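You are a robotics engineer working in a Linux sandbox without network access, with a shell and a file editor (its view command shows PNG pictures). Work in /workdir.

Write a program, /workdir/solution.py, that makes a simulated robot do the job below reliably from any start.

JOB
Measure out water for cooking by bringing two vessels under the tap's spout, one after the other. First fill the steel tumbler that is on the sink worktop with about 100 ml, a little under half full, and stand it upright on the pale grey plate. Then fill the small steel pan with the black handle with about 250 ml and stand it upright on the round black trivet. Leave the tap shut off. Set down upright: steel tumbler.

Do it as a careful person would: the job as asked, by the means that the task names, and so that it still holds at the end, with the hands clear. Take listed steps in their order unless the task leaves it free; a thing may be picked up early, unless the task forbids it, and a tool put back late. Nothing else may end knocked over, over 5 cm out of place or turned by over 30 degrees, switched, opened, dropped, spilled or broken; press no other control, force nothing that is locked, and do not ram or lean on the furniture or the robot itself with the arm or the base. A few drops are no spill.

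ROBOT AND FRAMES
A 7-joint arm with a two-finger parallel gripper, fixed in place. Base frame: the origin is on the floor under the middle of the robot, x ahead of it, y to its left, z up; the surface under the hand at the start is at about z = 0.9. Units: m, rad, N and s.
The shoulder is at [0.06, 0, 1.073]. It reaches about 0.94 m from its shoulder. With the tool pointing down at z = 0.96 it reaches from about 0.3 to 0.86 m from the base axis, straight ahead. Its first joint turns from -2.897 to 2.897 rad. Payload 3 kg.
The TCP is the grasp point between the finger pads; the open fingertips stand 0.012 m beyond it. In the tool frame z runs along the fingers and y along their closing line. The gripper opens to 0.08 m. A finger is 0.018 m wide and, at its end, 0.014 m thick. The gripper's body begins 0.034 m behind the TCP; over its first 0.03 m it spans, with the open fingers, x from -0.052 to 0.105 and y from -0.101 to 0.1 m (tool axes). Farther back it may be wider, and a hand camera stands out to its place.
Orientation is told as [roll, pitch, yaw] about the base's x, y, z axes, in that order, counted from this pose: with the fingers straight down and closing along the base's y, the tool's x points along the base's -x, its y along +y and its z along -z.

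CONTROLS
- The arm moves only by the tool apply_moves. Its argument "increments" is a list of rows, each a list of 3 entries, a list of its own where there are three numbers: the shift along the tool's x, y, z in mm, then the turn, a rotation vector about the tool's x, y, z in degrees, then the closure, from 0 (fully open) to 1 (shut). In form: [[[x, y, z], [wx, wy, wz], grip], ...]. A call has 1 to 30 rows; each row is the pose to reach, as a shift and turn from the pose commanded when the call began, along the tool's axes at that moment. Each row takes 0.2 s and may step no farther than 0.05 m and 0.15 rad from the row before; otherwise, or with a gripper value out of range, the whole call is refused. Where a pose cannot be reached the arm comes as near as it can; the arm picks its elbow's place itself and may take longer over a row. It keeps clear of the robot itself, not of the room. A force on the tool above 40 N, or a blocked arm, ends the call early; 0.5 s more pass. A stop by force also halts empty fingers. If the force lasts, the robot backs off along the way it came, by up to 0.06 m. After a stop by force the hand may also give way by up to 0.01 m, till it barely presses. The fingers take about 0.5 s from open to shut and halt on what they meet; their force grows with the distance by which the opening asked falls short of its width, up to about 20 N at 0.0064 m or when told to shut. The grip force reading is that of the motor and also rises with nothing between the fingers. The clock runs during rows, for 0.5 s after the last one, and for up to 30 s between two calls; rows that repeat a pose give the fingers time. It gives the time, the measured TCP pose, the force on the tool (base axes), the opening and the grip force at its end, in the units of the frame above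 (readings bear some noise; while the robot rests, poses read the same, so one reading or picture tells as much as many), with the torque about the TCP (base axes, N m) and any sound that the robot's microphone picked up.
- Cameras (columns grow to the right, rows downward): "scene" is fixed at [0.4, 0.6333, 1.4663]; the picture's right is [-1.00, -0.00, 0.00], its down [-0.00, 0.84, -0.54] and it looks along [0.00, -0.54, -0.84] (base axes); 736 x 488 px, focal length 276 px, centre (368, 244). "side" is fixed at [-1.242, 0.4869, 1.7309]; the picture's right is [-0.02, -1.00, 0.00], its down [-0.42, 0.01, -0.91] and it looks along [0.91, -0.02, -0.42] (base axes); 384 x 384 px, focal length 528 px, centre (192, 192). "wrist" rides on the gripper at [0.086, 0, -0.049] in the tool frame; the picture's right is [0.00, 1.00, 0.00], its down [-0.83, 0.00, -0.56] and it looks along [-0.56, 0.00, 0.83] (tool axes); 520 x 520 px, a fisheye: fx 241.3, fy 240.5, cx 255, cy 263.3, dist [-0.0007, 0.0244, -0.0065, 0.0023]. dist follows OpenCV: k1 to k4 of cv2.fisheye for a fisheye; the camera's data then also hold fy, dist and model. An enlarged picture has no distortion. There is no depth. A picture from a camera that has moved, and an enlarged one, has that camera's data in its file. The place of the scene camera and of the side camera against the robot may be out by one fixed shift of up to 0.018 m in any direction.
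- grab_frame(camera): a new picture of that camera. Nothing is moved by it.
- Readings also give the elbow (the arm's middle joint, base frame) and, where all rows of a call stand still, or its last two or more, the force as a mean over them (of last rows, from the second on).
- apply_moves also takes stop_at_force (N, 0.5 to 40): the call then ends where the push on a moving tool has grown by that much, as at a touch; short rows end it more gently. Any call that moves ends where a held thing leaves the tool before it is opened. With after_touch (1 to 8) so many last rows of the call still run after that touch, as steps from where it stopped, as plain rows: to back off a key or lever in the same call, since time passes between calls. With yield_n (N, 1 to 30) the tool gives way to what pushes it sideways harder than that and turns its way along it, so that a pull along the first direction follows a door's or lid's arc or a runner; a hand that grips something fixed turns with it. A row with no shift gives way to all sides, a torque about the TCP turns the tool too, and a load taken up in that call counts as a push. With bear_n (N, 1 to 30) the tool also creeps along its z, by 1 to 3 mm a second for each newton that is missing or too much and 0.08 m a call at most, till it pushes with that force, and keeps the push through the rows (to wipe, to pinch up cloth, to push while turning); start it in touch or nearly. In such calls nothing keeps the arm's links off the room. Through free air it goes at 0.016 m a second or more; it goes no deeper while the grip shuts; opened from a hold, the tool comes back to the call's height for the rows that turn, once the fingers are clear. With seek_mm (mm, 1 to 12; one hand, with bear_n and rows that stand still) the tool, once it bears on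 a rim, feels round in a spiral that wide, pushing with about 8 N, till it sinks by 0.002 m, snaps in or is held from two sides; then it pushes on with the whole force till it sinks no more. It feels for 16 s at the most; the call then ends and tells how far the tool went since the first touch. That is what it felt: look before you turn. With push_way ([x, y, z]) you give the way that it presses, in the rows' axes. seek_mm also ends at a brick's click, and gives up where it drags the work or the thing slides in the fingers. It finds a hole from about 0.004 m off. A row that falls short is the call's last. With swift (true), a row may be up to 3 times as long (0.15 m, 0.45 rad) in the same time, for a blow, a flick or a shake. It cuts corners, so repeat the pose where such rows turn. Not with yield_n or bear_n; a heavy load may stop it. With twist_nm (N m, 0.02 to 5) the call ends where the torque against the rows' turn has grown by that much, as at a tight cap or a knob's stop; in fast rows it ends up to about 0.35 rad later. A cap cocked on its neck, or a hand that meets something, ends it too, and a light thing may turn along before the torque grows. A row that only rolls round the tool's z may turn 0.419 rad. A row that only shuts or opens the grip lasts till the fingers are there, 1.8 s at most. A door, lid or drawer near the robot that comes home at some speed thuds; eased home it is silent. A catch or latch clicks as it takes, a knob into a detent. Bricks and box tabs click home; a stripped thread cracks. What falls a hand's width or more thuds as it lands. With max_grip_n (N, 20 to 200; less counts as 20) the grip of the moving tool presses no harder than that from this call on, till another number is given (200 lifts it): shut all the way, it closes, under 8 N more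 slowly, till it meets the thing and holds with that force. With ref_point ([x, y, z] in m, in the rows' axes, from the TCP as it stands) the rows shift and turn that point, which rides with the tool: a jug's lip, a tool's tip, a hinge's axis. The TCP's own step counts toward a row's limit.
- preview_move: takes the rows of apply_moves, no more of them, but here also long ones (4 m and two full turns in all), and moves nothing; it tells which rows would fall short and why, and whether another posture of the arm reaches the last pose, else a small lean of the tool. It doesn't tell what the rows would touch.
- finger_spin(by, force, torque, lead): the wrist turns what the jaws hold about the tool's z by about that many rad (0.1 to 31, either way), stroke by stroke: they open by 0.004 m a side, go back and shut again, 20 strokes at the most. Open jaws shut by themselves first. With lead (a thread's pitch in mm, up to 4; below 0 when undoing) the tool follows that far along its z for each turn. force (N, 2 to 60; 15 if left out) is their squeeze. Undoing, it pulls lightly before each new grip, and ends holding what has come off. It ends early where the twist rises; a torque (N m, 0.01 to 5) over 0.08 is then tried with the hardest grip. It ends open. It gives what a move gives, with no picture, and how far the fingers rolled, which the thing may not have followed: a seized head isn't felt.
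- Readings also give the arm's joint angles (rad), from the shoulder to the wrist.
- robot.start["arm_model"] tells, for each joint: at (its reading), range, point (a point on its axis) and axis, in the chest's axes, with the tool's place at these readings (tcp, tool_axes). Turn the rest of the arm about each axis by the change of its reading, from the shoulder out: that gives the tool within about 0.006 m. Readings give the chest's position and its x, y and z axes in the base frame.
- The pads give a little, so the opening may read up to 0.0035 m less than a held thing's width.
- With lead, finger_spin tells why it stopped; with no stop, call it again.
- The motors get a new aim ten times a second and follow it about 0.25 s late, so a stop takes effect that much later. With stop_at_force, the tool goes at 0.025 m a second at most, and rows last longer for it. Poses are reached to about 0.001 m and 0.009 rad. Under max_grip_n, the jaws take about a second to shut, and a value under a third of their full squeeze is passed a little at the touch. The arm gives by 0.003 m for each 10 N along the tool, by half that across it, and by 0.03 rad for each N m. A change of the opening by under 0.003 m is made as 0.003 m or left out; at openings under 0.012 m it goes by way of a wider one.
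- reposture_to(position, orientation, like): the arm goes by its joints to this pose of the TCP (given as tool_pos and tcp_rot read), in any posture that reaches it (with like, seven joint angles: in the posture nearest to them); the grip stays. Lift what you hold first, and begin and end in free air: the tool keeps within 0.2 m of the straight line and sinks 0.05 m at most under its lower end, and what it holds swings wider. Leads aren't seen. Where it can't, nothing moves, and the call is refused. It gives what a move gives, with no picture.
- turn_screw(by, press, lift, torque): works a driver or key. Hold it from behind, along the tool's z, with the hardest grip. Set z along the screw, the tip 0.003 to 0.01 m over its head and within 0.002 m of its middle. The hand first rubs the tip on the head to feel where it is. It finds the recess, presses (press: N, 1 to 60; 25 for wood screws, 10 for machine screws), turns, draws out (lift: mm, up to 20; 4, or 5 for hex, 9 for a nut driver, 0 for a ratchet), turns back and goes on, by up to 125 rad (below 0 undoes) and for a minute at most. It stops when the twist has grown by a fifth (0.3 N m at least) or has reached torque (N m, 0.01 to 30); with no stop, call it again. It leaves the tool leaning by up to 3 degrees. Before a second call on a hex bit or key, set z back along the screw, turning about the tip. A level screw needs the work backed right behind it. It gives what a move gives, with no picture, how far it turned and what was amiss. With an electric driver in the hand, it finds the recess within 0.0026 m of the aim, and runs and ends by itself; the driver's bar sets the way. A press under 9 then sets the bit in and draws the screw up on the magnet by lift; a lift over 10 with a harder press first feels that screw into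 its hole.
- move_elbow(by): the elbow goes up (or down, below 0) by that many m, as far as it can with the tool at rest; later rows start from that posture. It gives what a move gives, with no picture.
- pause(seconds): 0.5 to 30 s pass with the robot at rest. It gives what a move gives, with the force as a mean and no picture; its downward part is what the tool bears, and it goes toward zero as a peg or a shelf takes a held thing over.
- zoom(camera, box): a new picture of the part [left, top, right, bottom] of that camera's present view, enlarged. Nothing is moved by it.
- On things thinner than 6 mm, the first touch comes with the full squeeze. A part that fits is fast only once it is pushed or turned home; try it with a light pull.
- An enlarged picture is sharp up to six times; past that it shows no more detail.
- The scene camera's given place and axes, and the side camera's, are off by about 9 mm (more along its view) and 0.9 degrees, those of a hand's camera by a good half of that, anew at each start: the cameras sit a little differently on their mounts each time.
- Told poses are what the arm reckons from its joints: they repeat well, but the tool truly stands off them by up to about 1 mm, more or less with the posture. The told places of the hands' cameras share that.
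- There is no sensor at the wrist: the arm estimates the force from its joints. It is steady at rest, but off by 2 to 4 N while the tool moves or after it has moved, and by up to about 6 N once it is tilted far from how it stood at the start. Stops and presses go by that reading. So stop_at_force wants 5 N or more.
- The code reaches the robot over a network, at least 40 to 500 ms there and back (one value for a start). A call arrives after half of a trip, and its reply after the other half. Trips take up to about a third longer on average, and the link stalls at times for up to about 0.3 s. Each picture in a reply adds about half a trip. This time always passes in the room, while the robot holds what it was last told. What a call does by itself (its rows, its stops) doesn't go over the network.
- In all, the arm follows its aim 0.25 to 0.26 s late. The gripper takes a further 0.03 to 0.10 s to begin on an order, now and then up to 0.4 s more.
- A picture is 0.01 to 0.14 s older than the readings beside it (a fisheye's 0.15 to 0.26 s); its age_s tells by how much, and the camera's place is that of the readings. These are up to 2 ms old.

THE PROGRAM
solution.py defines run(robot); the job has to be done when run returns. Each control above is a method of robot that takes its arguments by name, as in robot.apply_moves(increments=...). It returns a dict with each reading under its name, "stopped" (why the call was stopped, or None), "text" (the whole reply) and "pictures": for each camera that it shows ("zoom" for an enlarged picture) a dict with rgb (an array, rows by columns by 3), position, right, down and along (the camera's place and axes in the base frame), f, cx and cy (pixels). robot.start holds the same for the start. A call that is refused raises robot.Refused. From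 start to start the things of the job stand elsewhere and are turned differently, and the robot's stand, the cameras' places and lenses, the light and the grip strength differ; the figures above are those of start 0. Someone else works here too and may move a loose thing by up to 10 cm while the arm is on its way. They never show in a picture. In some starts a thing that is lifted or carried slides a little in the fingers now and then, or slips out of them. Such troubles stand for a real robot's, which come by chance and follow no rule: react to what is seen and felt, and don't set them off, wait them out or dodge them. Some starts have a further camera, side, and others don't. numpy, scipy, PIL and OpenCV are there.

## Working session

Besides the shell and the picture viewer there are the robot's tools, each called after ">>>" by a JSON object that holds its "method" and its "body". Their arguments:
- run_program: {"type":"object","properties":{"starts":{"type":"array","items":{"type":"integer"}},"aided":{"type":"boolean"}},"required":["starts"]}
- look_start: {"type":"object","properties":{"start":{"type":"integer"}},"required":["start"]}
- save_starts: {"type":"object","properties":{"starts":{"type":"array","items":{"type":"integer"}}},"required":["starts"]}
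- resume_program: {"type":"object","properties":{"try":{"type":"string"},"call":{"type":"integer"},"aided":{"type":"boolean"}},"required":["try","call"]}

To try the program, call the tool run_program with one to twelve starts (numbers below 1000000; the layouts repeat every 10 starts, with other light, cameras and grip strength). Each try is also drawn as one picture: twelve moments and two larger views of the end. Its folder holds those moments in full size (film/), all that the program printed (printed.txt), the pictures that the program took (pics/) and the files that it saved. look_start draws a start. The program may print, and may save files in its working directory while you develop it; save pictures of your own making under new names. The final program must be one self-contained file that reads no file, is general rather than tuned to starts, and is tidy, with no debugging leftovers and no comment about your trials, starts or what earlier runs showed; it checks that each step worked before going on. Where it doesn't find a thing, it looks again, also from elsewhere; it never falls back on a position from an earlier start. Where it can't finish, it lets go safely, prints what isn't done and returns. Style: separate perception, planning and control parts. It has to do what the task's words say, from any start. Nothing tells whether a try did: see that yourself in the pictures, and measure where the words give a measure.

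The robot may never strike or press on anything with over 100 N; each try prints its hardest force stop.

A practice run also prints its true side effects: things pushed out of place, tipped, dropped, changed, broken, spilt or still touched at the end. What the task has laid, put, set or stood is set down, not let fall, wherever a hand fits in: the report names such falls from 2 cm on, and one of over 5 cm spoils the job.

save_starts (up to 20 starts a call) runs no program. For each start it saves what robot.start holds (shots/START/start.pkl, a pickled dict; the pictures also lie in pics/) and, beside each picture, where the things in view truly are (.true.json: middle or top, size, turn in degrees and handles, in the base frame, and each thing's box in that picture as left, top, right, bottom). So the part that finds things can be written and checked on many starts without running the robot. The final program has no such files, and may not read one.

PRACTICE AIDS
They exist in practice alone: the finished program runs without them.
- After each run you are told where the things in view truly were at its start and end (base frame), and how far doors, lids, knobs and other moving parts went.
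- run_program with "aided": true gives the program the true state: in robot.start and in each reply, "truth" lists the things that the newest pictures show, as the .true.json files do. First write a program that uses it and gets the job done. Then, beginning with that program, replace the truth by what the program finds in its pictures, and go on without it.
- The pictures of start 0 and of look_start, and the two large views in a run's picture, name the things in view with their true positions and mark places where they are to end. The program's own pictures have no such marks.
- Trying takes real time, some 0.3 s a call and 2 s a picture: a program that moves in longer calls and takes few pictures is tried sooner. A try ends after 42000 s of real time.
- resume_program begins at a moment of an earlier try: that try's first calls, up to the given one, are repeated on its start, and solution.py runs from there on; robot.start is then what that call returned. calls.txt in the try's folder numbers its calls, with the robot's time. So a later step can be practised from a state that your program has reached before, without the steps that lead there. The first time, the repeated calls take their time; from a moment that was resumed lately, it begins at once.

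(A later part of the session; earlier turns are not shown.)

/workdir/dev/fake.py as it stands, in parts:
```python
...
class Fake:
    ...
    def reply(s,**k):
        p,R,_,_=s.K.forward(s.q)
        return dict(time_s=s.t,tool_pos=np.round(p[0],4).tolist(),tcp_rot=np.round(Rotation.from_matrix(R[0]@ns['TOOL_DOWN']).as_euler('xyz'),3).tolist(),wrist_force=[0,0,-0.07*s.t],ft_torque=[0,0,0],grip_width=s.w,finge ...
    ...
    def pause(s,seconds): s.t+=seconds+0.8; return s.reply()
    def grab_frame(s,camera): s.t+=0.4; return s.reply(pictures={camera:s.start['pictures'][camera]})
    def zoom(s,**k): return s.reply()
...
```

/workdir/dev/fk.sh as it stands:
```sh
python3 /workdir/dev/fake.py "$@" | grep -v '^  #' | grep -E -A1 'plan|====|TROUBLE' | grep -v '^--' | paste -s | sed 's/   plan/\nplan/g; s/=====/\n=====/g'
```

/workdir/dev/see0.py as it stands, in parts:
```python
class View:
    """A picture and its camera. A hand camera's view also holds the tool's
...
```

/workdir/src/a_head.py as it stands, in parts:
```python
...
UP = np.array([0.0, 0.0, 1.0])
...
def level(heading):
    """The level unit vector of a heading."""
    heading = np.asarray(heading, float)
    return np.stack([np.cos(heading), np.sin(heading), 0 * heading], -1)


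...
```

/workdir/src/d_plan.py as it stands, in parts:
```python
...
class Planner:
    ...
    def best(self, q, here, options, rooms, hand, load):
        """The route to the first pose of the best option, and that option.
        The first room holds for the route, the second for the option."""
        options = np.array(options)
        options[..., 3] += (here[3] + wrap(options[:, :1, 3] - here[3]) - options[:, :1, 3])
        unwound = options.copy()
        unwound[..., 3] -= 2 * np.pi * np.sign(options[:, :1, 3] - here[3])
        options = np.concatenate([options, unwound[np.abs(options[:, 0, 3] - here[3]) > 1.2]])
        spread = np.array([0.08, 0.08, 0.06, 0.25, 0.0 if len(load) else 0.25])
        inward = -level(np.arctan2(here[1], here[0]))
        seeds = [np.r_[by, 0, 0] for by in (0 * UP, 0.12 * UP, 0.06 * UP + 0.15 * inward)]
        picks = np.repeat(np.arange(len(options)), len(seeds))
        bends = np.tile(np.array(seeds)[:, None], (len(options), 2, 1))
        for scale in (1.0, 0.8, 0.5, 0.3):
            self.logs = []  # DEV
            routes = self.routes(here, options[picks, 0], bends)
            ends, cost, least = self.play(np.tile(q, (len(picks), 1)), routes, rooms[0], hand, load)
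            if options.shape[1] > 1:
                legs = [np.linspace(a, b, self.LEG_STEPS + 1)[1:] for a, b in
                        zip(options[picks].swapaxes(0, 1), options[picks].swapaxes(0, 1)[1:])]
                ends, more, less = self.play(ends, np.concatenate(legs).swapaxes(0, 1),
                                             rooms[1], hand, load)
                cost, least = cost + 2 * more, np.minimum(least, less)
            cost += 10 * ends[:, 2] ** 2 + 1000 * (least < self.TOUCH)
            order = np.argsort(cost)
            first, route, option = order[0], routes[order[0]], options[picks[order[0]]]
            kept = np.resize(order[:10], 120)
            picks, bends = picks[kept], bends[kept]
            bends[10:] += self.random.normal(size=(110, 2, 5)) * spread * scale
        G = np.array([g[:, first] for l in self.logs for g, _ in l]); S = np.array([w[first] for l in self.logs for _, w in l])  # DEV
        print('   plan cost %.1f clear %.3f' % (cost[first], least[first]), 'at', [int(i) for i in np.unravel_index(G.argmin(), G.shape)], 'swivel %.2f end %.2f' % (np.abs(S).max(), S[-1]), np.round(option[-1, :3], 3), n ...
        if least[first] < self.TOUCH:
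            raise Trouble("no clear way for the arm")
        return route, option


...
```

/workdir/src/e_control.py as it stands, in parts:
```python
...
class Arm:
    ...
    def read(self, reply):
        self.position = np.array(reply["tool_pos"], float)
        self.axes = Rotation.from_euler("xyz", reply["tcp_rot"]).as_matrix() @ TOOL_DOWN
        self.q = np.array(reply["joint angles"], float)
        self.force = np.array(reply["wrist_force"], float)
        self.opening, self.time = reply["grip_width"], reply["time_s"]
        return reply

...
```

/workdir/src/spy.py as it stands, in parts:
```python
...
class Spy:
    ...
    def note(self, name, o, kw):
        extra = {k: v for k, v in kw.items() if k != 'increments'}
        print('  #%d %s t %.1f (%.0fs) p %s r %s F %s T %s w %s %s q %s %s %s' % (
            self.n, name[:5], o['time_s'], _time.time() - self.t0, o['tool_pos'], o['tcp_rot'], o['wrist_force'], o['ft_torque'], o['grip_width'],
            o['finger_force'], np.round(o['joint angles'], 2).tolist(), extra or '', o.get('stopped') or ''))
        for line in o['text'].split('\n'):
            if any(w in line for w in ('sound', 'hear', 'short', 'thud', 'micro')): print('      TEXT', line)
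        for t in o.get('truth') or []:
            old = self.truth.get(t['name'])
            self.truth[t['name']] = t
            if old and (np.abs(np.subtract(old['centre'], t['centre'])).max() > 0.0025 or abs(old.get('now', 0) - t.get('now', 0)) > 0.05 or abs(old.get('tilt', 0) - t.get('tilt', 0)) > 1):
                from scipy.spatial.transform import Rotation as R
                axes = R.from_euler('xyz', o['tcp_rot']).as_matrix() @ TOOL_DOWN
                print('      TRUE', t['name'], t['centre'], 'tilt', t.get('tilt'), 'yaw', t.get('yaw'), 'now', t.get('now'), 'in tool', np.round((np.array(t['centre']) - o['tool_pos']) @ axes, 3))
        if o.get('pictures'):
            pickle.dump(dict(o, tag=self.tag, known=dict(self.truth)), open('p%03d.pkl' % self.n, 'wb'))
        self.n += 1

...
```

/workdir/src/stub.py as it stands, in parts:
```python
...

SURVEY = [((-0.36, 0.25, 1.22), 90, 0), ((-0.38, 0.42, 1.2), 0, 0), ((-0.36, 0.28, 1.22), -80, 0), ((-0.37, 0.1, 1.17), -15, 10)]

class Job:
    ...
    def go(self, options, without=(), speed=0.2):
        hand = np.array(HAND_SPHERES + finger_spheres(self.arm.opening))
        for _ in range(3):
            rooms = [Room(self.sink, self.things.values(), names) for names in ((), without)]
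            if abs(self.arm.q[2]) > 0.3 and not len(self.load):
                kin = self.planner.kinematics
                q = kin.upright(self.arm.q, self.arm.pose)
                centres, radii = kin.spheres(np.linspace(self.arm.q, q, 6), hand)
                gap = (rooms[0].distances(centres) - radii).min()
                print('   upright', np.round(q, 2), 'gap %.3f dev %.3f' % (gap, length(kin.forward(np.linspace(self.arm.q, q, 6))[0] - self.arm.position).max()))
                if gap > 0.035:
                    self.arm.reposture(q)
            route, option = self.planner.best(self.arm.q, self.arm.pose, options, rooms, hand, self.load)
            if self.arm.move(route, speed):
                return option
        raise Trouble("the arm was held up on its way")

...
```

```bash
cd /workdir/src; python3 - <<'E'
s=open('d_plan.py').read()
old=s[s.index("        spread = np.array("):s.index("            self.logs = []")]
new='''        spread = np.array([0.1, 0.1, 0.07, 0.6, 0.0 if len(load) else 0.5])
        inward = -level(np.arctan2(here[1], here[0]))
        seeds = [np.r_[by, 0, 0] for by in (0 * UP, 0.12 * UP, 0.06 * UP + 0.15 * inward)]
        plain = len(options) * len(seeds)
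        picks = np.arange(plain + 200) % len(options)
        bends = np.array(seeds)[np.arange(plain + 200) // len(options) % 3, None].repeat(2, 1)
        bends[plain:] += self.random.normal(size=(200, 2, 5)) * spread
        for scale in (0.7, 0.5, 0.3, 0.2, 0.0):
'''
s=s.replace(old,new)
s=s.replace("""            picks, bends = picks[kept], bends[kept]
""","""            picks, bends = picks[kept], bends[kept]
            picks[90:] = np.clip(picks[90:] + self.random.integers(-4, 5, 30), 0, len(options) - 1)
""")
open('d_plan.py','w').write(s)
E
cat a_head.py b_shapes.py ../dev/see0.py d_plan.py e_control.py spy.py stub.py > ../solution.py; cd ../dev; time bash fk.sh `seq 0 19` > /tmp/fk.txt; grep -c plan /tmp/fk.txt; awk '/=====/{s=$2} /plan/{for(i=1;i<=NF;i++) if($i=="swivel"&&$(i+1)>0.8) print s,$0} /TROUBLE/{print s,$0}' /tmp/fk.txt; grep -A18 '===== 1\s' /tmp/fk.txt
```

```text
340
1 plan cost 174.3 clear 0.016 at [26, 1, 8] swivel 1.53 end -1.53 [ 0.788 -0.254  1.038] [35. 70.] [ 1.7  -1.66 -1.53  1.61 -0.84  0.59 -0.89]	lever	
1 plan cost 58.0 clear 0.020 at [0, 1, 29] swivel 1.48 end -0.54 [ 0.418 -0.089  1.17 ] [-15.  10.] [ 0.49 -0.87 -0.54  2.49 -0.48  1.29  0.45]	stream_wet	
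11 plan cost 186.0 clear 0.013 at [26, 1, 8] swivel 1.61 end -1.61 [ 0.788 -0.254  1.038] [35. 70.] [ 1.69 -1.55 -1.61  1.63 -0.64  0.52 -0.99]	lever	
11 plan cost 58.4 clear 0.018 at [0, 1, 29] swivel 1.53 end -0.44 [ 0.418 -0.089  1.17 ] [-15.  10.] [ 0.33 -0.81 -0.44  2.5  -0.38  1.24  0.35]	stream_wet	
13 plan cost 62.2 clear 0.021 at [26, 1, 7] swivel 0.90 end -0.51 [ 0.778 -0.304  1.037] [35. 65.] [-0.2   0.7  -0.51  1.46  1.61  1.23 -1.97]	lever	
16 plan cost 25.9 clear 0.022 at [0, 1, 4] swivel 0.91 end 0.16 [0.381 0.396 1.22 ] [134.   0.] [ 0.72 -0.17  0.16  1.87  0.03  1.43 -1.47]	survey0	
17 plan cost 60.7 clear 0.019 at [26, 1, 39] swivel 0.85 end -0.42 [ 0.788 -0.304  1.038] [35. 70.] [-0.28  0.71 -0.42  1.43  1.66  1.23 -2.01]	lever	
19 plan cost 59.0 clear 0.022 at [23, 0, 11] swivel 0.85 end -0.56 [ 0.778 -0.304  1.037] [35. 70.] [-0.18  0.72 -0.56  1.48  1.73  1.3  -2.02]	lever	
19 plan cost 33.3 clear 0.025 at [23, 1, 1] swivel 0.82 end -0.07 [ 0.418 -0.139  1.17 ] [-15.  10.] [-0.29 -0.67 -0.07  2.48 -0.03  1.15 -0.08]	stream_shut
===== 1	
plan cost 3.9 clear 0.067 at [0, 1, 1] swivel 0.13 end 0.13 [0.426 0.058 1.22 ] [90.  0.] [-0.02 -0.6   0.13  2.26  0.07  1.48 -1.49]	survey0	
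plan cost 11.6 clear 0.053 at [23, 1, 3] swivel 0.52 end 0.52 [0.406 0.228 1.2  ] [0. 0.] [-0.09 -0.55  0.52  2.2   0.27  1.44  0.34]	survey1	
plan cost 3.3 clear 0.117 at [23, 1, 0] swivel 0.02 end 0.02 [0.426 0.088 1.22 ] [-80.   0.] [ 0.21 -0.57  0.02  2.24  0.01  1.47  1.62]	survey2	
plan cost 6.8 clear 0.119 at [0, 1, 0] swivel 0.41 end -0.41 [ 0.416 -0.092  1.17 ] [-15.  10.] [ 0.28 -0.8  -0.41  2.51 -0.35  1.23  0.32]	survey3	
plan cost 2.7 clear 0.138 at [0, 1, 1] swivel 0.41 end -0.41 [ 0.418 -0.089  1.17 ] [-15.  10.] [ 0.29 -0.79 -0.41  2.5  -0.35  1.23  0.32]	stream_dry	
plan cost 174.3 clear 0.016 at [26, 1, 8] swivel 1.53 end -1.53 [ 0.788 -0.254  1.038] [35. 70.] [ 1.7  -1.66 -1.53  1.61 -0.84  0.59 -0.89]	lever	
plan cost 58.0 clear 0.020 at [0, 1, 29] swivel 1.48 end -0.54 [ 0.418 -0.089  1.17 ] [-15.  10.] [ 0.49 -0.87 -0.54  2.49 -0.48  1.29  0.45]	stream_wet	
plan cost 41.4 clear 0.030 at [29, 2, 39] swivel 0.64 end -0.43 [0.646 0.096 0.975] [99. 25.] [ 0.46  0.3  -0.43  1.96  0.65  1.06 -2.06]	hover_steel tumbler	
plan cost 41.9 clear 0.034 at [26, 1, 8] swivel 0.80 end -0.74 [ 0.588 -0.194  0.97 ] [30. 50.] [ 0.25  0.14 -0.74  2.32  1.48  0.79 -2.16]	beside_steel tumbler	
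plan cost 42.1 clear 0.042 at [3, 1, 18] swivel 0.79 end -0.10 [0.6   0.327 0.98 ] [99. 25.] [ 0.56  0.3  -0.1   1.96  0.61  0.84 -1.67]	over_plate	
plan cost 3.2 clear 0.046 at [23, 2, 17] swivel 0.19 end -0.19 [0.608 0.164 1.08 ] [120.   0.] [ 0.47  0.07 -0.19  1.96  0.01  1.11 -1.81]	level_steel tumbler	
plan cost 23.3 clear 0.050 at [29, 0, 39] swivel 0.24 end -0.22 [0.4   0.14  0.963] [180. -20.] [ 0.55 -0.49 -0.22  2.96 -0.6   0.39 -2.27]	hover_pan	
plan cost 16.7 clear 0.049 at [26, 1, 35] swivel 0.25 end -0.25 [ 0.521 -0.097  0.97 ] [130. -28.] [ 0.03 -0.17 -0.25  2.63 -0.91  0.42 -1.68]	beside_pan	
plan cost 33.8 clear 0.068 at [26, 0, 39] swivel 0.25 end 0.25 [0.279 0.358 0.981] [196. -24.] [ 0.82 -0.36  0.25  2.79 -0.49  0.45 -1.93]	over_trivet	
plan cost 2.3 clear 0.086 at [23, 1, 39] swivel 0.21 end -0.21 [0.435 0.178 1.08 ] [150.   0.] [ 0.67 -0.42 -0.21  2.47 -0.1   1.08 -2.1 ]	level_pan	
plan cost 50.8 clear 0.022 at [23, 0, 11] swivel 0.72 end -0.43 [ 0.779 -0.254  1.037] [35. 70.] [-0.18  0.61 -0.43  1.6   1.69  1.17 -2.06]	lever	
plan cost 28.2 clear 0.028 at [0, 0, 11] swivel 0.64 end -0.02 [ 0.418 -0.089  1.17 ] [-15.  10.] [-0.22 -0.72 -0.02  2.52 -0.02  1.17  0.03]	stream_shut	
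===== 2	   upright [ 1.55 -0.25  0.    1.85 -0.    1.54  1.55] gap -0.005 dev 0.003	
real	5m42.742s
user	4m56.730s
sys	0m8.274s
```

```bash
cd /workdir/src; sed -i 's|((-0.37, 0.1, 1.17), -15, 10)|((-0.35, 0.15, 1.17), -35, 5)|; s|if gap > 0.035|if gap > 0.025|' stub.py
cat a_head.py b_shapes.py ../dev/see0.py d_plan.py e_control.py spy.py stub.py > ../solution.py; cd ../dev; bash fk.sh 1 11 | cut -c1-200 | grep -E 'lever|stream|====='
```

```text
===== 1	
plan cost 1.1 clear 0.131 at [0, 1, 1] swivel 0.29 end -0.28 [ 0.438 -0.039  1.17 ] [-35.   5.] [ 0.28 -0.65 -0.28  2.42 -0.23  1.29  0.71]	stream_dry	
plan cost 169.2 clear 0.008 at [23, 0, 11] swivel 1.56 end -1.56 [ 0.788 -0.254  1.038] [40. 65.] [ 1.73 -1.56 -1.56  1.54 -0.71  0.71 -0.98]	lever	
plan cost 58.2 clear 0.015 at [0, 0, 11] swivel 1.47 end -0.41 [ 0.438 -0.039  1.17 ] [-35.   5.] [ 0.44 -0.68 -0.41  2.41 -0.32  1.32  0.79]	stream_wet	
plan cost 42.3 clear 0.022 at [23, 0, 11] swivel 0.64 end -0.35 [ 0.778 -0.254  1.037] [35. 70.] [-0.24  0.59 -0.35  1.6   1.66  1.14 -2.07]	lever	
plan cost 27.9 clear 0.024 at [0, 0, 11] swivel 0.55 end 0.16 [ 0.438 -0.039  1.17 ] [-35.   5.] [-0.28 -0.63  0.16  2.42  0.05  1.26  0.45]	stream_shut	
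===== 11	
plan cost 1.1 clear 0.125 at [0, 1, 1] swivel 0.29 end -0.26 [ 0.438 -0.039  1.17 ] [-35.   5.] [ 0.25 -0.64 -0.26  2.42 -0.22  1.29  0.7 ]	stream_dry	
plan cost 106.9 clear 0.008 at [23, 0, 11] swivel 1.10 end -0.70 [ 0.788 -0.254  1.038] [40. 65.] [-0.01  0.73 -0.7   1.49  1.7   1.33 -1.98]	lever	
plan cost 43.2 clear 0.016 at [0, 0, 11] swivel 0.96 end 0.11 [ 0.438 -0.039  1.17 ] [-35.   5.] [-0.22 -0.62  0.11  2.42  0.03  1.26  0.47]	stream_wet	
plan cost 44.7 clear 0.022 at [23, 0, 11] swivel 0.68 end -0.48 [ 0.778 -0.254  1.037] [35. 70.] [-0.14  0.62 -0.48  1.6   1.71  1.19 -2.06]	lever	
plan cost 30.0 clear 0.023 at [0, 0, 11] swivel 0.68 end 0.06 [ 0.438 -0.039  1.17 ] [-35.   5.] [-0.16 -0.62  0.06  2.42 -0.01  1.26  0.5 ]	stream_shut
```

>>> {"method": "run_program", "body": {"starts": [1,0], "aided": true}}

```text
start 1: the program crashed; ended at 7 s after 2 calls; force stops 0; side effects: none; picture: runs/007_start1/film.png
truly, at the start (base frame, m): steel tumbler middle [0.646, 0.099, 0.947], turned -148.0 degrees; side plate middle [0.6, 0.33, 0.911], turned -90.0 degrees; milk pan middle [0.425, 0.143, 0.949], turned 180.0 degrees; trivet middle [0.375, 0.385, 0.909], turned -99.0 degrees; tap spout middle [0.71, -0.189, 1.172], turned to 0.0 degrees (shut 0.0, open 60.0); tap lever middle [0.788, -0.248, 0.972], turned to 0.0 degrees (shut 0.0, open 40.0)
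truly, at the end (base frame, m): steel tumbler middle [0.646, 0.099, 0.947], turned -148.0 degrees; side plate middle [0.6, 0.33, 0.911], turned -90.0 degrees; milk pan middle [0.425, 0.143, 0.949], turned 180.0 degrees; trivet middle [0.375, 0.385, 0.909], turned -99.0 degrees; tap spout middle [0.71, -0.189, 1.172], turned to 0.0 degrees (shut 0.0, open 60.0)
truly, parts that move: tap spout turns from 0 (shut) to 60 (open) degrees: 0 at the start, 0 to 0 on the way, 0 at the end; tap lever turns from 0 (shut) to 40 (open) degrees: 0 at the start, 0 to 0 on the way, 0 at the end
  #0 start t 0.0 (0s) p [0.4211, -0.2422, 1.227] r [0.0, -0.001, 0.0] F [0.0, 0.0, 0.0] T [0.0, 0.0, 0.0] w 0.0799 0.0 q [-0.51, -0.39, -0.07, 2.08, -0.02, 1.45, -0.57]  
   plan cost 3.9 clear 0.067 at [0, 1, 1] swivel 0.13 end 0.13 [0.426 0.058 1.22 ] [90.  0.] [-0.02 -0.6   0.13  2.26  0.07  1.48 -1.49]
  #1 apply t 6.0 (7s) p [0.4251, 0.0579, 1.2202] r [0.0, -0.002, 1.571] F [-0.4, 0.9, 0.2] T [-0.29, -0.39, -0.07] w 0.0799 0.0 q [-0.01, -0.6, 0.13, 2.26, 0.07, 1.48, -1.48]  
survey0
Traceback (most recent call last):
  File "solution.py", line 805, in run
    job.survey()
    ~~~~~~~~~~^^
  File "solution.py", line 696, in survey
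    view = self.look('survey%d' % i)
  File "solution.py", line 682, in look
    view = self.arm.picture()
  File "solution.py", line 586, in picture
    reply = self.read(self.robot.grab_frame(camera="wrist"))
                      ~~~~~~~~~~~~~~~~~~~~~^^^^^^^^^^^^^^^^
  File "solution.py", line 621, in call
    self.note(name, o, kw)
    ~~~~~~~~~^^^^^^^^^^^^^
  File "solution.py", line 603, in note
    self.n, name[:5], o['time_s'], _time.time() - self.t0, o['tool_pos'], o['tcp_rot'], o['wrist_force'], o['ft_torque'], o['grip_width'],
                      ~^^^^^^^^^^
KeyError: 'time_s'

start 0: the program crashed; ended at 8 s after 2 calls; force stops 0; side effects: none; picture: runs/007_start0/film.png
truly, at the start (base frame, m): steel tumbler middle [0.403, 0.591, 0.947], turned -50.0 degrees; side plate middle [0.218, 0.697, 0.911], turned 38.0 degrees; milk pan middle [0.27, 0.402, 0.949], turned -135.0 degrees; trivet middle [0.062, 0.52, 0.909], turned -58.0 degrees; washing-up liquid middle [0.481, 0.707, 1.012], turned -45.0 degrees; mixer jar middle [0.095, 0.951, 1.153], turned -45.0 degrees
truly, at the end (base frame, m): steel tumbler middle [0.403, 0.591, 0.947], turned -50.0 degrees; side plate middle [0.218, 0.697, 0.911], turned 38.0 degrees; milk pan middle [0.27, 0.402, 0.949], turned -135.0 degrees; trivet middle [0.062, 0.52, 0.909], turned -58.0 degrees; tap spout middle [0.706, 0.369, 1.172], turned to 0.0 degrees (shut 0.0, open 60.0)
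truly, parts that move: tap spout turns from 0 (shut) to 60 (open) degrees: 0 at the start, 0 to 0 on the way, 0 at the end
  #0 start t 0.0 (0s) p [0.1661, 0.5233, 1.1955] r [0.0, 0.0, 0.0] F [0.0, 0.0, 0.0] T [0.0, 0.0, 0.0] w 0.08 0.1 q [1.35, -0.09, 0.02, 1.86, 0.0, 1.38, 1.37]  
   plan cost 14.2 clear 0.050 at [0, 1, 3] swivel 0.35 end -0.35 [0.346 0.326 1.22 ] [134.   0.] [ 1.29 -0.43 -0.35  2.1  -0.14  1.45 -1.36]
  #1 apply t 7.2 (8s) p [0.3467, 0.3255, 1.2194] r [0.003, -0.002, 2.339] F [-1.2, -1.5, -0.5] T [0.09, -0.12, -0.15] w 0.08 0.2 q [1.27, -0.42, -0.34, 2.1, -0.14, 1.45, -1.36]  
survey0
Traceback (most recent call last):
  File "solution.py", line 805, in run
    job.survey()
    ~~~~~~~~~~^^
  File "solution.py", line 696, in survey
    view = self.look('survey%d' % i)
  File "solution.py", line 682, in look
    view = self.arm.picture()
  File "solution.py", line 586, in picture
    reply = self.read(self.robot.grab_frame(camera="wrist"))
                      ~~~~~~~~~~~~~~~~~~~~~^^^^^^^^^^^^^^^^
  File "solution.py", line 621, in call
    self.note(name, o, kw)
    ~~~~~~~~~^^^^^^^^^^^^^
  File "solution.py", line 603, in note
    self.n, name[:5], o['time_s'], _time.time() - self.t0, o['tool_pos'], o['tcp_rot'], o['wrist_force'], o['ft_torque'], o['grip_width'],
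                      ~^^^^^^^^^^
KeyError: 'time_s'
```

```bash
cd /workdir/src; python3 - <<'E'
s=open('e_control.py').read()
s=s.replace("""        reply = self.read(self.robot.grab_frame(camera="wrist"))
        return View(reply["pictures"]["wrist"], self.axes)""","""        return View(self.robot.grab_frame(camera="wrist")["pictures"]["wrist"], self.axes)""")
open('e_control.py','w').write(s)
s=open('spy.py').read()
s=s.replace("""        print('  #%d %s t""","""        if 'tool_pos' not in o:
            print('  #%d %s (%.0fs) %s' % (self.n, name, _time.time() - self.t0, extra))
            o = dict({k: v for k, v in self.last.items() if k not in ('pictures', 'truth', 'text')}, **o)
        else:
            self.last = o
            print('  #%d %s t""")
open('spy.py','w').write(s)
s=open('stub.py').read()
s=s.replace("abs(self.arm.q[2]) > 0.3","abs(self.arm.q[2]) > 0.2")
open('stub.py','w').write(s)
s=open('../dev/fake.py').read()
s=s.replace("return s.reply(pictures={camera:s.start['pictures'][camera]})","return dict(text='',stopped=None,truth=list(s.T.values()),pictures={camera:s.start['pictures'][camera]})")
open('../dev/fake.py','w').write(s)
E
cat a_head.py b_shapes.py ../dev/see0.py d_plan.py e_control.py spy.py stub.py > ../solution.py; cd ../dev; bash fk.sh 1 | cut -c1-200 | grep -E 'lever|stream|====='
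```

```text
===== 1	
plan cost 0.7 clear 0.064 at [0, 1, 1] swivel 0.00 end 0.00 [ 0.438 -0.039  1.17 ] [-35.   5.] [-0.09 -0.62  0.    2.42 -0.04  1.26  0.54]	stream_dry	
plan cost 51.8 clear 0.019 at [26, 1, 39] swivel 0.45 end -0.24 [ 0.788 -0.254  1.038] [35. 65.] [-0.31  0.59 -0.24  1.55  1.51  1.04 -1.98]	lever	
plan cost 29.5 clear 0.031 at [22, 1, 1] swivel 0.23 end 0.16 [ 0.438 -0.039  1.17 ] [-35.   5.] [-0.28 -0.63  0.16  2.42  0.06  1.26  0.45]	stream_wet	
plan cost 42.3 clear 0.022 at [23, 0, 11] swivel 0.64 end -0.35 [ 0.778 -0.254  1.037] [35. 70.] [-0.24  0.59 -0.35  1.6   1.66  1.14 -2.07]	lever	
plan cost 27.9 clear 0.024 at [0, 0, 11] swivel 0.54 end 0.16 [ 0.438 -0.039  1.17 ] [-35.   5.] [-0.28 -0.63  0.16  2.42  0.06  1.26  0.45]	stream_shut
```

>>> {"method": "run_program", "body": {"starts": [1,0], "aided": true}}

```text
start 1: the program ran to its end; ended at 233 s after 126 calls; force stops 0; side effects: none; picture: runs/008_start1/film.png
truly, at the start (base frame, m): steel tumbler middle [0.646, 0.099, 0.947], turned -148.0 degrees; side plate middle [0.6, 0.33, 0.911], turned -90.0 degrees; milk pan middle [0.425, 0.143, 0.949], turned 180.0 degrees; trivet middle [0.375, 0.385, 0.909], turned -99.0 degrees; tap spout middle [0.71, -0.189, 1.172], turned to 0.0 degrees (shut 0.0, open 60.0); tap lever middle [0.788, -0.248, 0.972], turned to 0.0 degrees (shut 0.0, open 40.0)
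truly, at the end (base frame, m): steel tumbler middle [0.6, 0.329, 0.952], turned -139.0 degrees; side plate middle [0.6, 0.33, 0.911], turned -90.0 degrees; milk pan middle [0.305, 0.392, 0.967], turned 176.0 degrees; trivet middle [0.375, 0.385, 0.909], turned -99.0 degrees; tap spout middle [0.71, -0.189, 1.172], turned to 0.0 degrees (shut 0.0, open 60.0); plug middle [0.782, -0.02, 0.916], turned -90.0 degrees
truly, parts that move: tap spout turns from 0 (shut) to 60 (open) degrees: 0 at the start, 0 to 0 on the way, 0 at the end; tap lever turns from 0 (shut) to 40 (open) degrees: 0 at the start, 0 to 6.7 on the way, -0 at the end; mixer speed dial turns from 0 (shut) to 120 (open) degrees: 0 at the start, 0 to 0 on the way, 0 at the end
.33, -0.63, -0.58] w 0.0115 30.1 q [1.65, -1.55, -1.63, 1.72, -0.29, 0.4, -1.33]  
      TRUE tap lever [0.786, -0.248, 0.972] tilt None yaw None now 6.7 in tool [0.063 0.001 0.02 ]
  #115 apply t 214.5 (745s) p [0.7892, -0.2537, 1.0384] r [0.227, -1.284, 0.394] F [-7.4, 7.9, -1.9] T [-0.52, -0.92, -0.58] w 0.0115 29.6 q [1.7, -1.44, -1.68, 1.65, -0.26, 0.46, -1.2]  
      TRUE tap lever [0.788, -0.248, 0.972] tilt None yaw None now -0.0 in tool [0.063 0.001 0.021]
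lever asked -1.5 is -0.6
  #116 apply t 215.6 (747s) p [0.7892, -0.2537, 1.0384] r [0.232, -1.276, 0.393] F [-11.1, 8.3, -2.0] T [-0.54, -1.07, -0.54] w 0.0115 30.1 q [1.7, -1.43, -1.69, 1.64, -0.26, 0.46, -1.2]  
lever asked -2.4 is -0.6
  #117 apply t 216.7 (748s) p [0.7892, -0.2536, 1.0384] r [0.246, -1.26, 0.377] F [-19.5, 9.0, -2.0] T [-0.53, -1.05, -0.64] w 0.0115 29.6 q [1.71, -1.41, -1.7, 1.64, -0.26, 0.47, -1.18]  
lever asked -3.4 is -0.6
  #118 apply t 217.8 (750s) p [0.7893, -0.2536, 1.0384] r [0.265, -1.243, 0.363] F [-22.6, 10.1, -0.9] T [-0.79, -1.01, -0.59] w 0.0118 29.5 q [1.71, -1.4, -1.7, 1.63, -0.26, 0.48, -1.16]  
lever asked -4.3 is -0.6
  #119 apply t 218.9 (751s) p [0.7894, -0.2535, 1.0385] r [0.27, -1.232, 0.354] F [-25.5, 10.6, -1.3] T [-0.75, -1.01, -0.53] w 0.012 30.7 q [1.71, -1.39, -1.71, 1.63, -0.26, 0.48, -1.15]  
lever asked -5.2 is -0.7
  #120 apply t 220.4 (753s) p [0.7896, -0.2534, 1.0386] r [0.22, -1.265, 0.398] F [-10.7, 7.0, -2.4] T [-0.92, -0.65, -0.78] w 0.0115 30.2 q [1.7, -1.42, -1.69, 1.65, -0.26, 0.46, -1.18]  
  #121 apply t 222.1 (755s) p [0.7897, -0.2533, 1.0386] r [0.216, -1.26, 0.403] F [-2.2, 6.6, -3.2] T [-0.15, -0.76, -0.65] w 0.0403 0.1 q [1.7, -1.41, -1.7, 1.65, -0.26, 0.46, -1.18]  
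  #122 apply t 224.3 (757s) p [0.7413, -0.2878, 1.0489] r [-0.005, -1.396, 0.62] F [-1.6, 7.2, -3.2] T [-0.06, -0.42, -0.54] w 0.0403 0.0 q [1.53, -1.5, -1.63, 1.78, -0.2, 0.46, -1.37]  
leverafter
  #123 grab_frame (758s) {'camera': 'wrist'}
   upright [ 1.54 -1.73 -1.51  1.75 -0.68  0.55 -1.08] gap 0.013 dev 0.007
   plan cost 60.6 clear 0.022 at [0, 1, 29] swivel 1.57 end -0.09 [ 0.438 -0.039  1.17 ] [-35.   5.] [ 0.03 -0.62 -0.09  2.42 -0.1   1.27  0.59]
  #124 apply t 231.7 (765s) p [0.4383, -0.039, 1.171] r [0.003, -0.089, -0.613] F [0.8, 0.1, -0.5] T [-0.09, -0.31, -0.04] w 0.0403 0.1 q [0.04, -0.62, -0.1, 2.42, -0.11, 1.27, 0.6]  
stream_shut
  #125 grab_frame (766s) {'camera': 'wrist'}
  #126 zoom (768s) {'camera': 'wrist', 'box': [165, 227, 305, 367]}

start 0: the program crashed; ended at 202 s after 118 calls; force stops 0; side effects: spilled 7 ml or g; milk pan was dropped, not set down; milk pan was let fall 12 cm into its place; picture: runs/008_start0/film.png
truly, at the start (base frame, m): steel tumbler middle [0.403, 0.591, 0.947], turned -50.0 degrees; side plate middle [0.218, 0.697, 0.911], turned 38.0 degrees; milk pan middle [0.27, 0.402, 0.949], turned -135.0 degrees; trivet middle [0.062, 0.52, 0.909], turned -58.0 degrees; washing-up liquid middle [0.481, 0.707, 1.012], turned -45.0 degrees; mixer jar middle [0.095, 0.951, 1.153], turned -45.0 degrees
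truly, at the end (base frame, m): steel tumbler middle [0.218, 0.697, 0.952], turned 88.0 degrees; side plate middle [0.218, 0.697, 0.911], turned 38.0 degrees; milk pan middle [0.162, 0.42, 0.949], turned -147.0 degrees; trivet middle [0.062, 0.52, 0.909], turned -58.0 degrees; tap lever middle [0.803, 0.382, 0.972], turned to -0.0 degrees (shut 0.0, open 40.0); tap spout middle [0.706, 0.369, 1.172], turned to 0.0 degrees (shut 0.0, open 60.0); plug middle [0.638, 0.539, 0.916], turned -45.0 degrees; sponge middle [0.555, 0.626, 0.918]
truly, parts that move: tap spout turns from 0 (shut) to 60 (open) degrees: 0 at the start, 0 to 0 on the way, 0 at the end; tap lever turns from 0 (shut) to 40 (open) degrees: 0 at the start, 0 to 6.8 on the way, -0 at the end; mixer speed dial turns from 0 (shut) to 120 (open) degrees: 0 at the start, 0 to 0 on the way, 0 at the end
l [0.06  0.001 0.027]
lever asked -1.5 is -0.1
  #112 apply t 195.4 (997s) p [0.8071, 0.3787, 1.0378] r [0.18, -1.167, 1.147] F [-10.3, -3.1, 0.7] T [-0.09, -0.27, 0.23] w 0.0115 19.7 q [0.59, 0.82, -0.4, 1.25, 1.66, 1.06, -1.79]  
      TRUE tap lever [0.803, 0.382, 0.972] tilt None yaw None now -0.0 in tool [0.06  0.    0.028]
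lever asked -2.9 is -0.2
  #113 apply t 196.4 (1024s) p [0.8072, 0.379, 1.0378] r [0.203, -1.145, 1.124] F [-16.3, -7.4, 0.1] T [-0.13, -0.22, 0.35] w 0.0117 20.0 q [0.59, 0.83, -0.4, 1.23, 1.64, 1.06, -1.75]  
lever asked -4.2 is -0.4
  #114 apply t 197.4 (1049s) p [0.8072, 0.3794, 1.0379] r [0.213, -1.131, 1.115] F [-21.6, -11.4, 0.7] T [-0.13, -0.18, 0.39] w 0.012 20.2 q [0.6, 0.83, -0.41, 1.23, 1.62, 1.06, -1.73]  
lever asked -5.2 is -0.6
  #115 apply t 198.4 (1075s) p [0.8075, 0.3806, 1.0378] r [0.222, -1.115, 1.11] F [-20.3, -11.5, 0.5] T [0.0, -0.11, 0.39] w 0.0122 20.4 q [0.6, 0.84, -0.41, 1.21, 1.6, 1.06, -1.71]  
lever asked -6.1 is -1.3
  #116 apply t 199.8 (1110s) p [0.8076, 0.3811, 1.038] r [0.188, -1.164, 1.136] F [-5.5, -1.6, -1.5] T [-0.13, 0.03, 0.28] w 0.0117 20.6 q [0.59, 0.83, -0.39, 1.24, 1.65, 1.05, -1.78]  
  #117 apply t 201.4 (1150s) p [0.8077, 0.381, 1.038] r [0.194, -1.161, 1.131] F [2.1, -1.0, -2.2] T [0.16, 0.23, 0.32] w 0.0396 0.1 q [0.59, 0.82, -0.39, 1.24, 1.65, 1.05, -1.77]  
Traceback (most recent call last):
  File "solution.py", line 816, in run
    job.turn_lever(rad(-1.5))
    ~~~~~~~~~~~~~~^^^^^^^^^^^
  File "solution.py", line 737, in turn_lever
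    arm.move(shifted(arm.pose, hover[:3] - grip[:3]), 0.1)
    ~~~~~~~~^^^^^^^^^^^^^^^^^^^^^^^^^^^^^^^^^^^^^^^^^^^^^^
  File "solution.py", line 549, in move
    stopped = self.send(poses[:, :3], tool_axes(poses), **how)
  File "solution.py", line 533, in send
    stopped = self.read(self.robot.apply_moves(increments=rows, **how))["stopped"]
                        ~~~~~~~~~~~~~~~~~~~~~~^^^^^^^^^^^^^^^^^^^^^^^^
  File "solution.py", line 624, in call
    o = getattr(self.robot, name)(**kw)
Refused: row 1 steps farther than a row can; nothing moved
```

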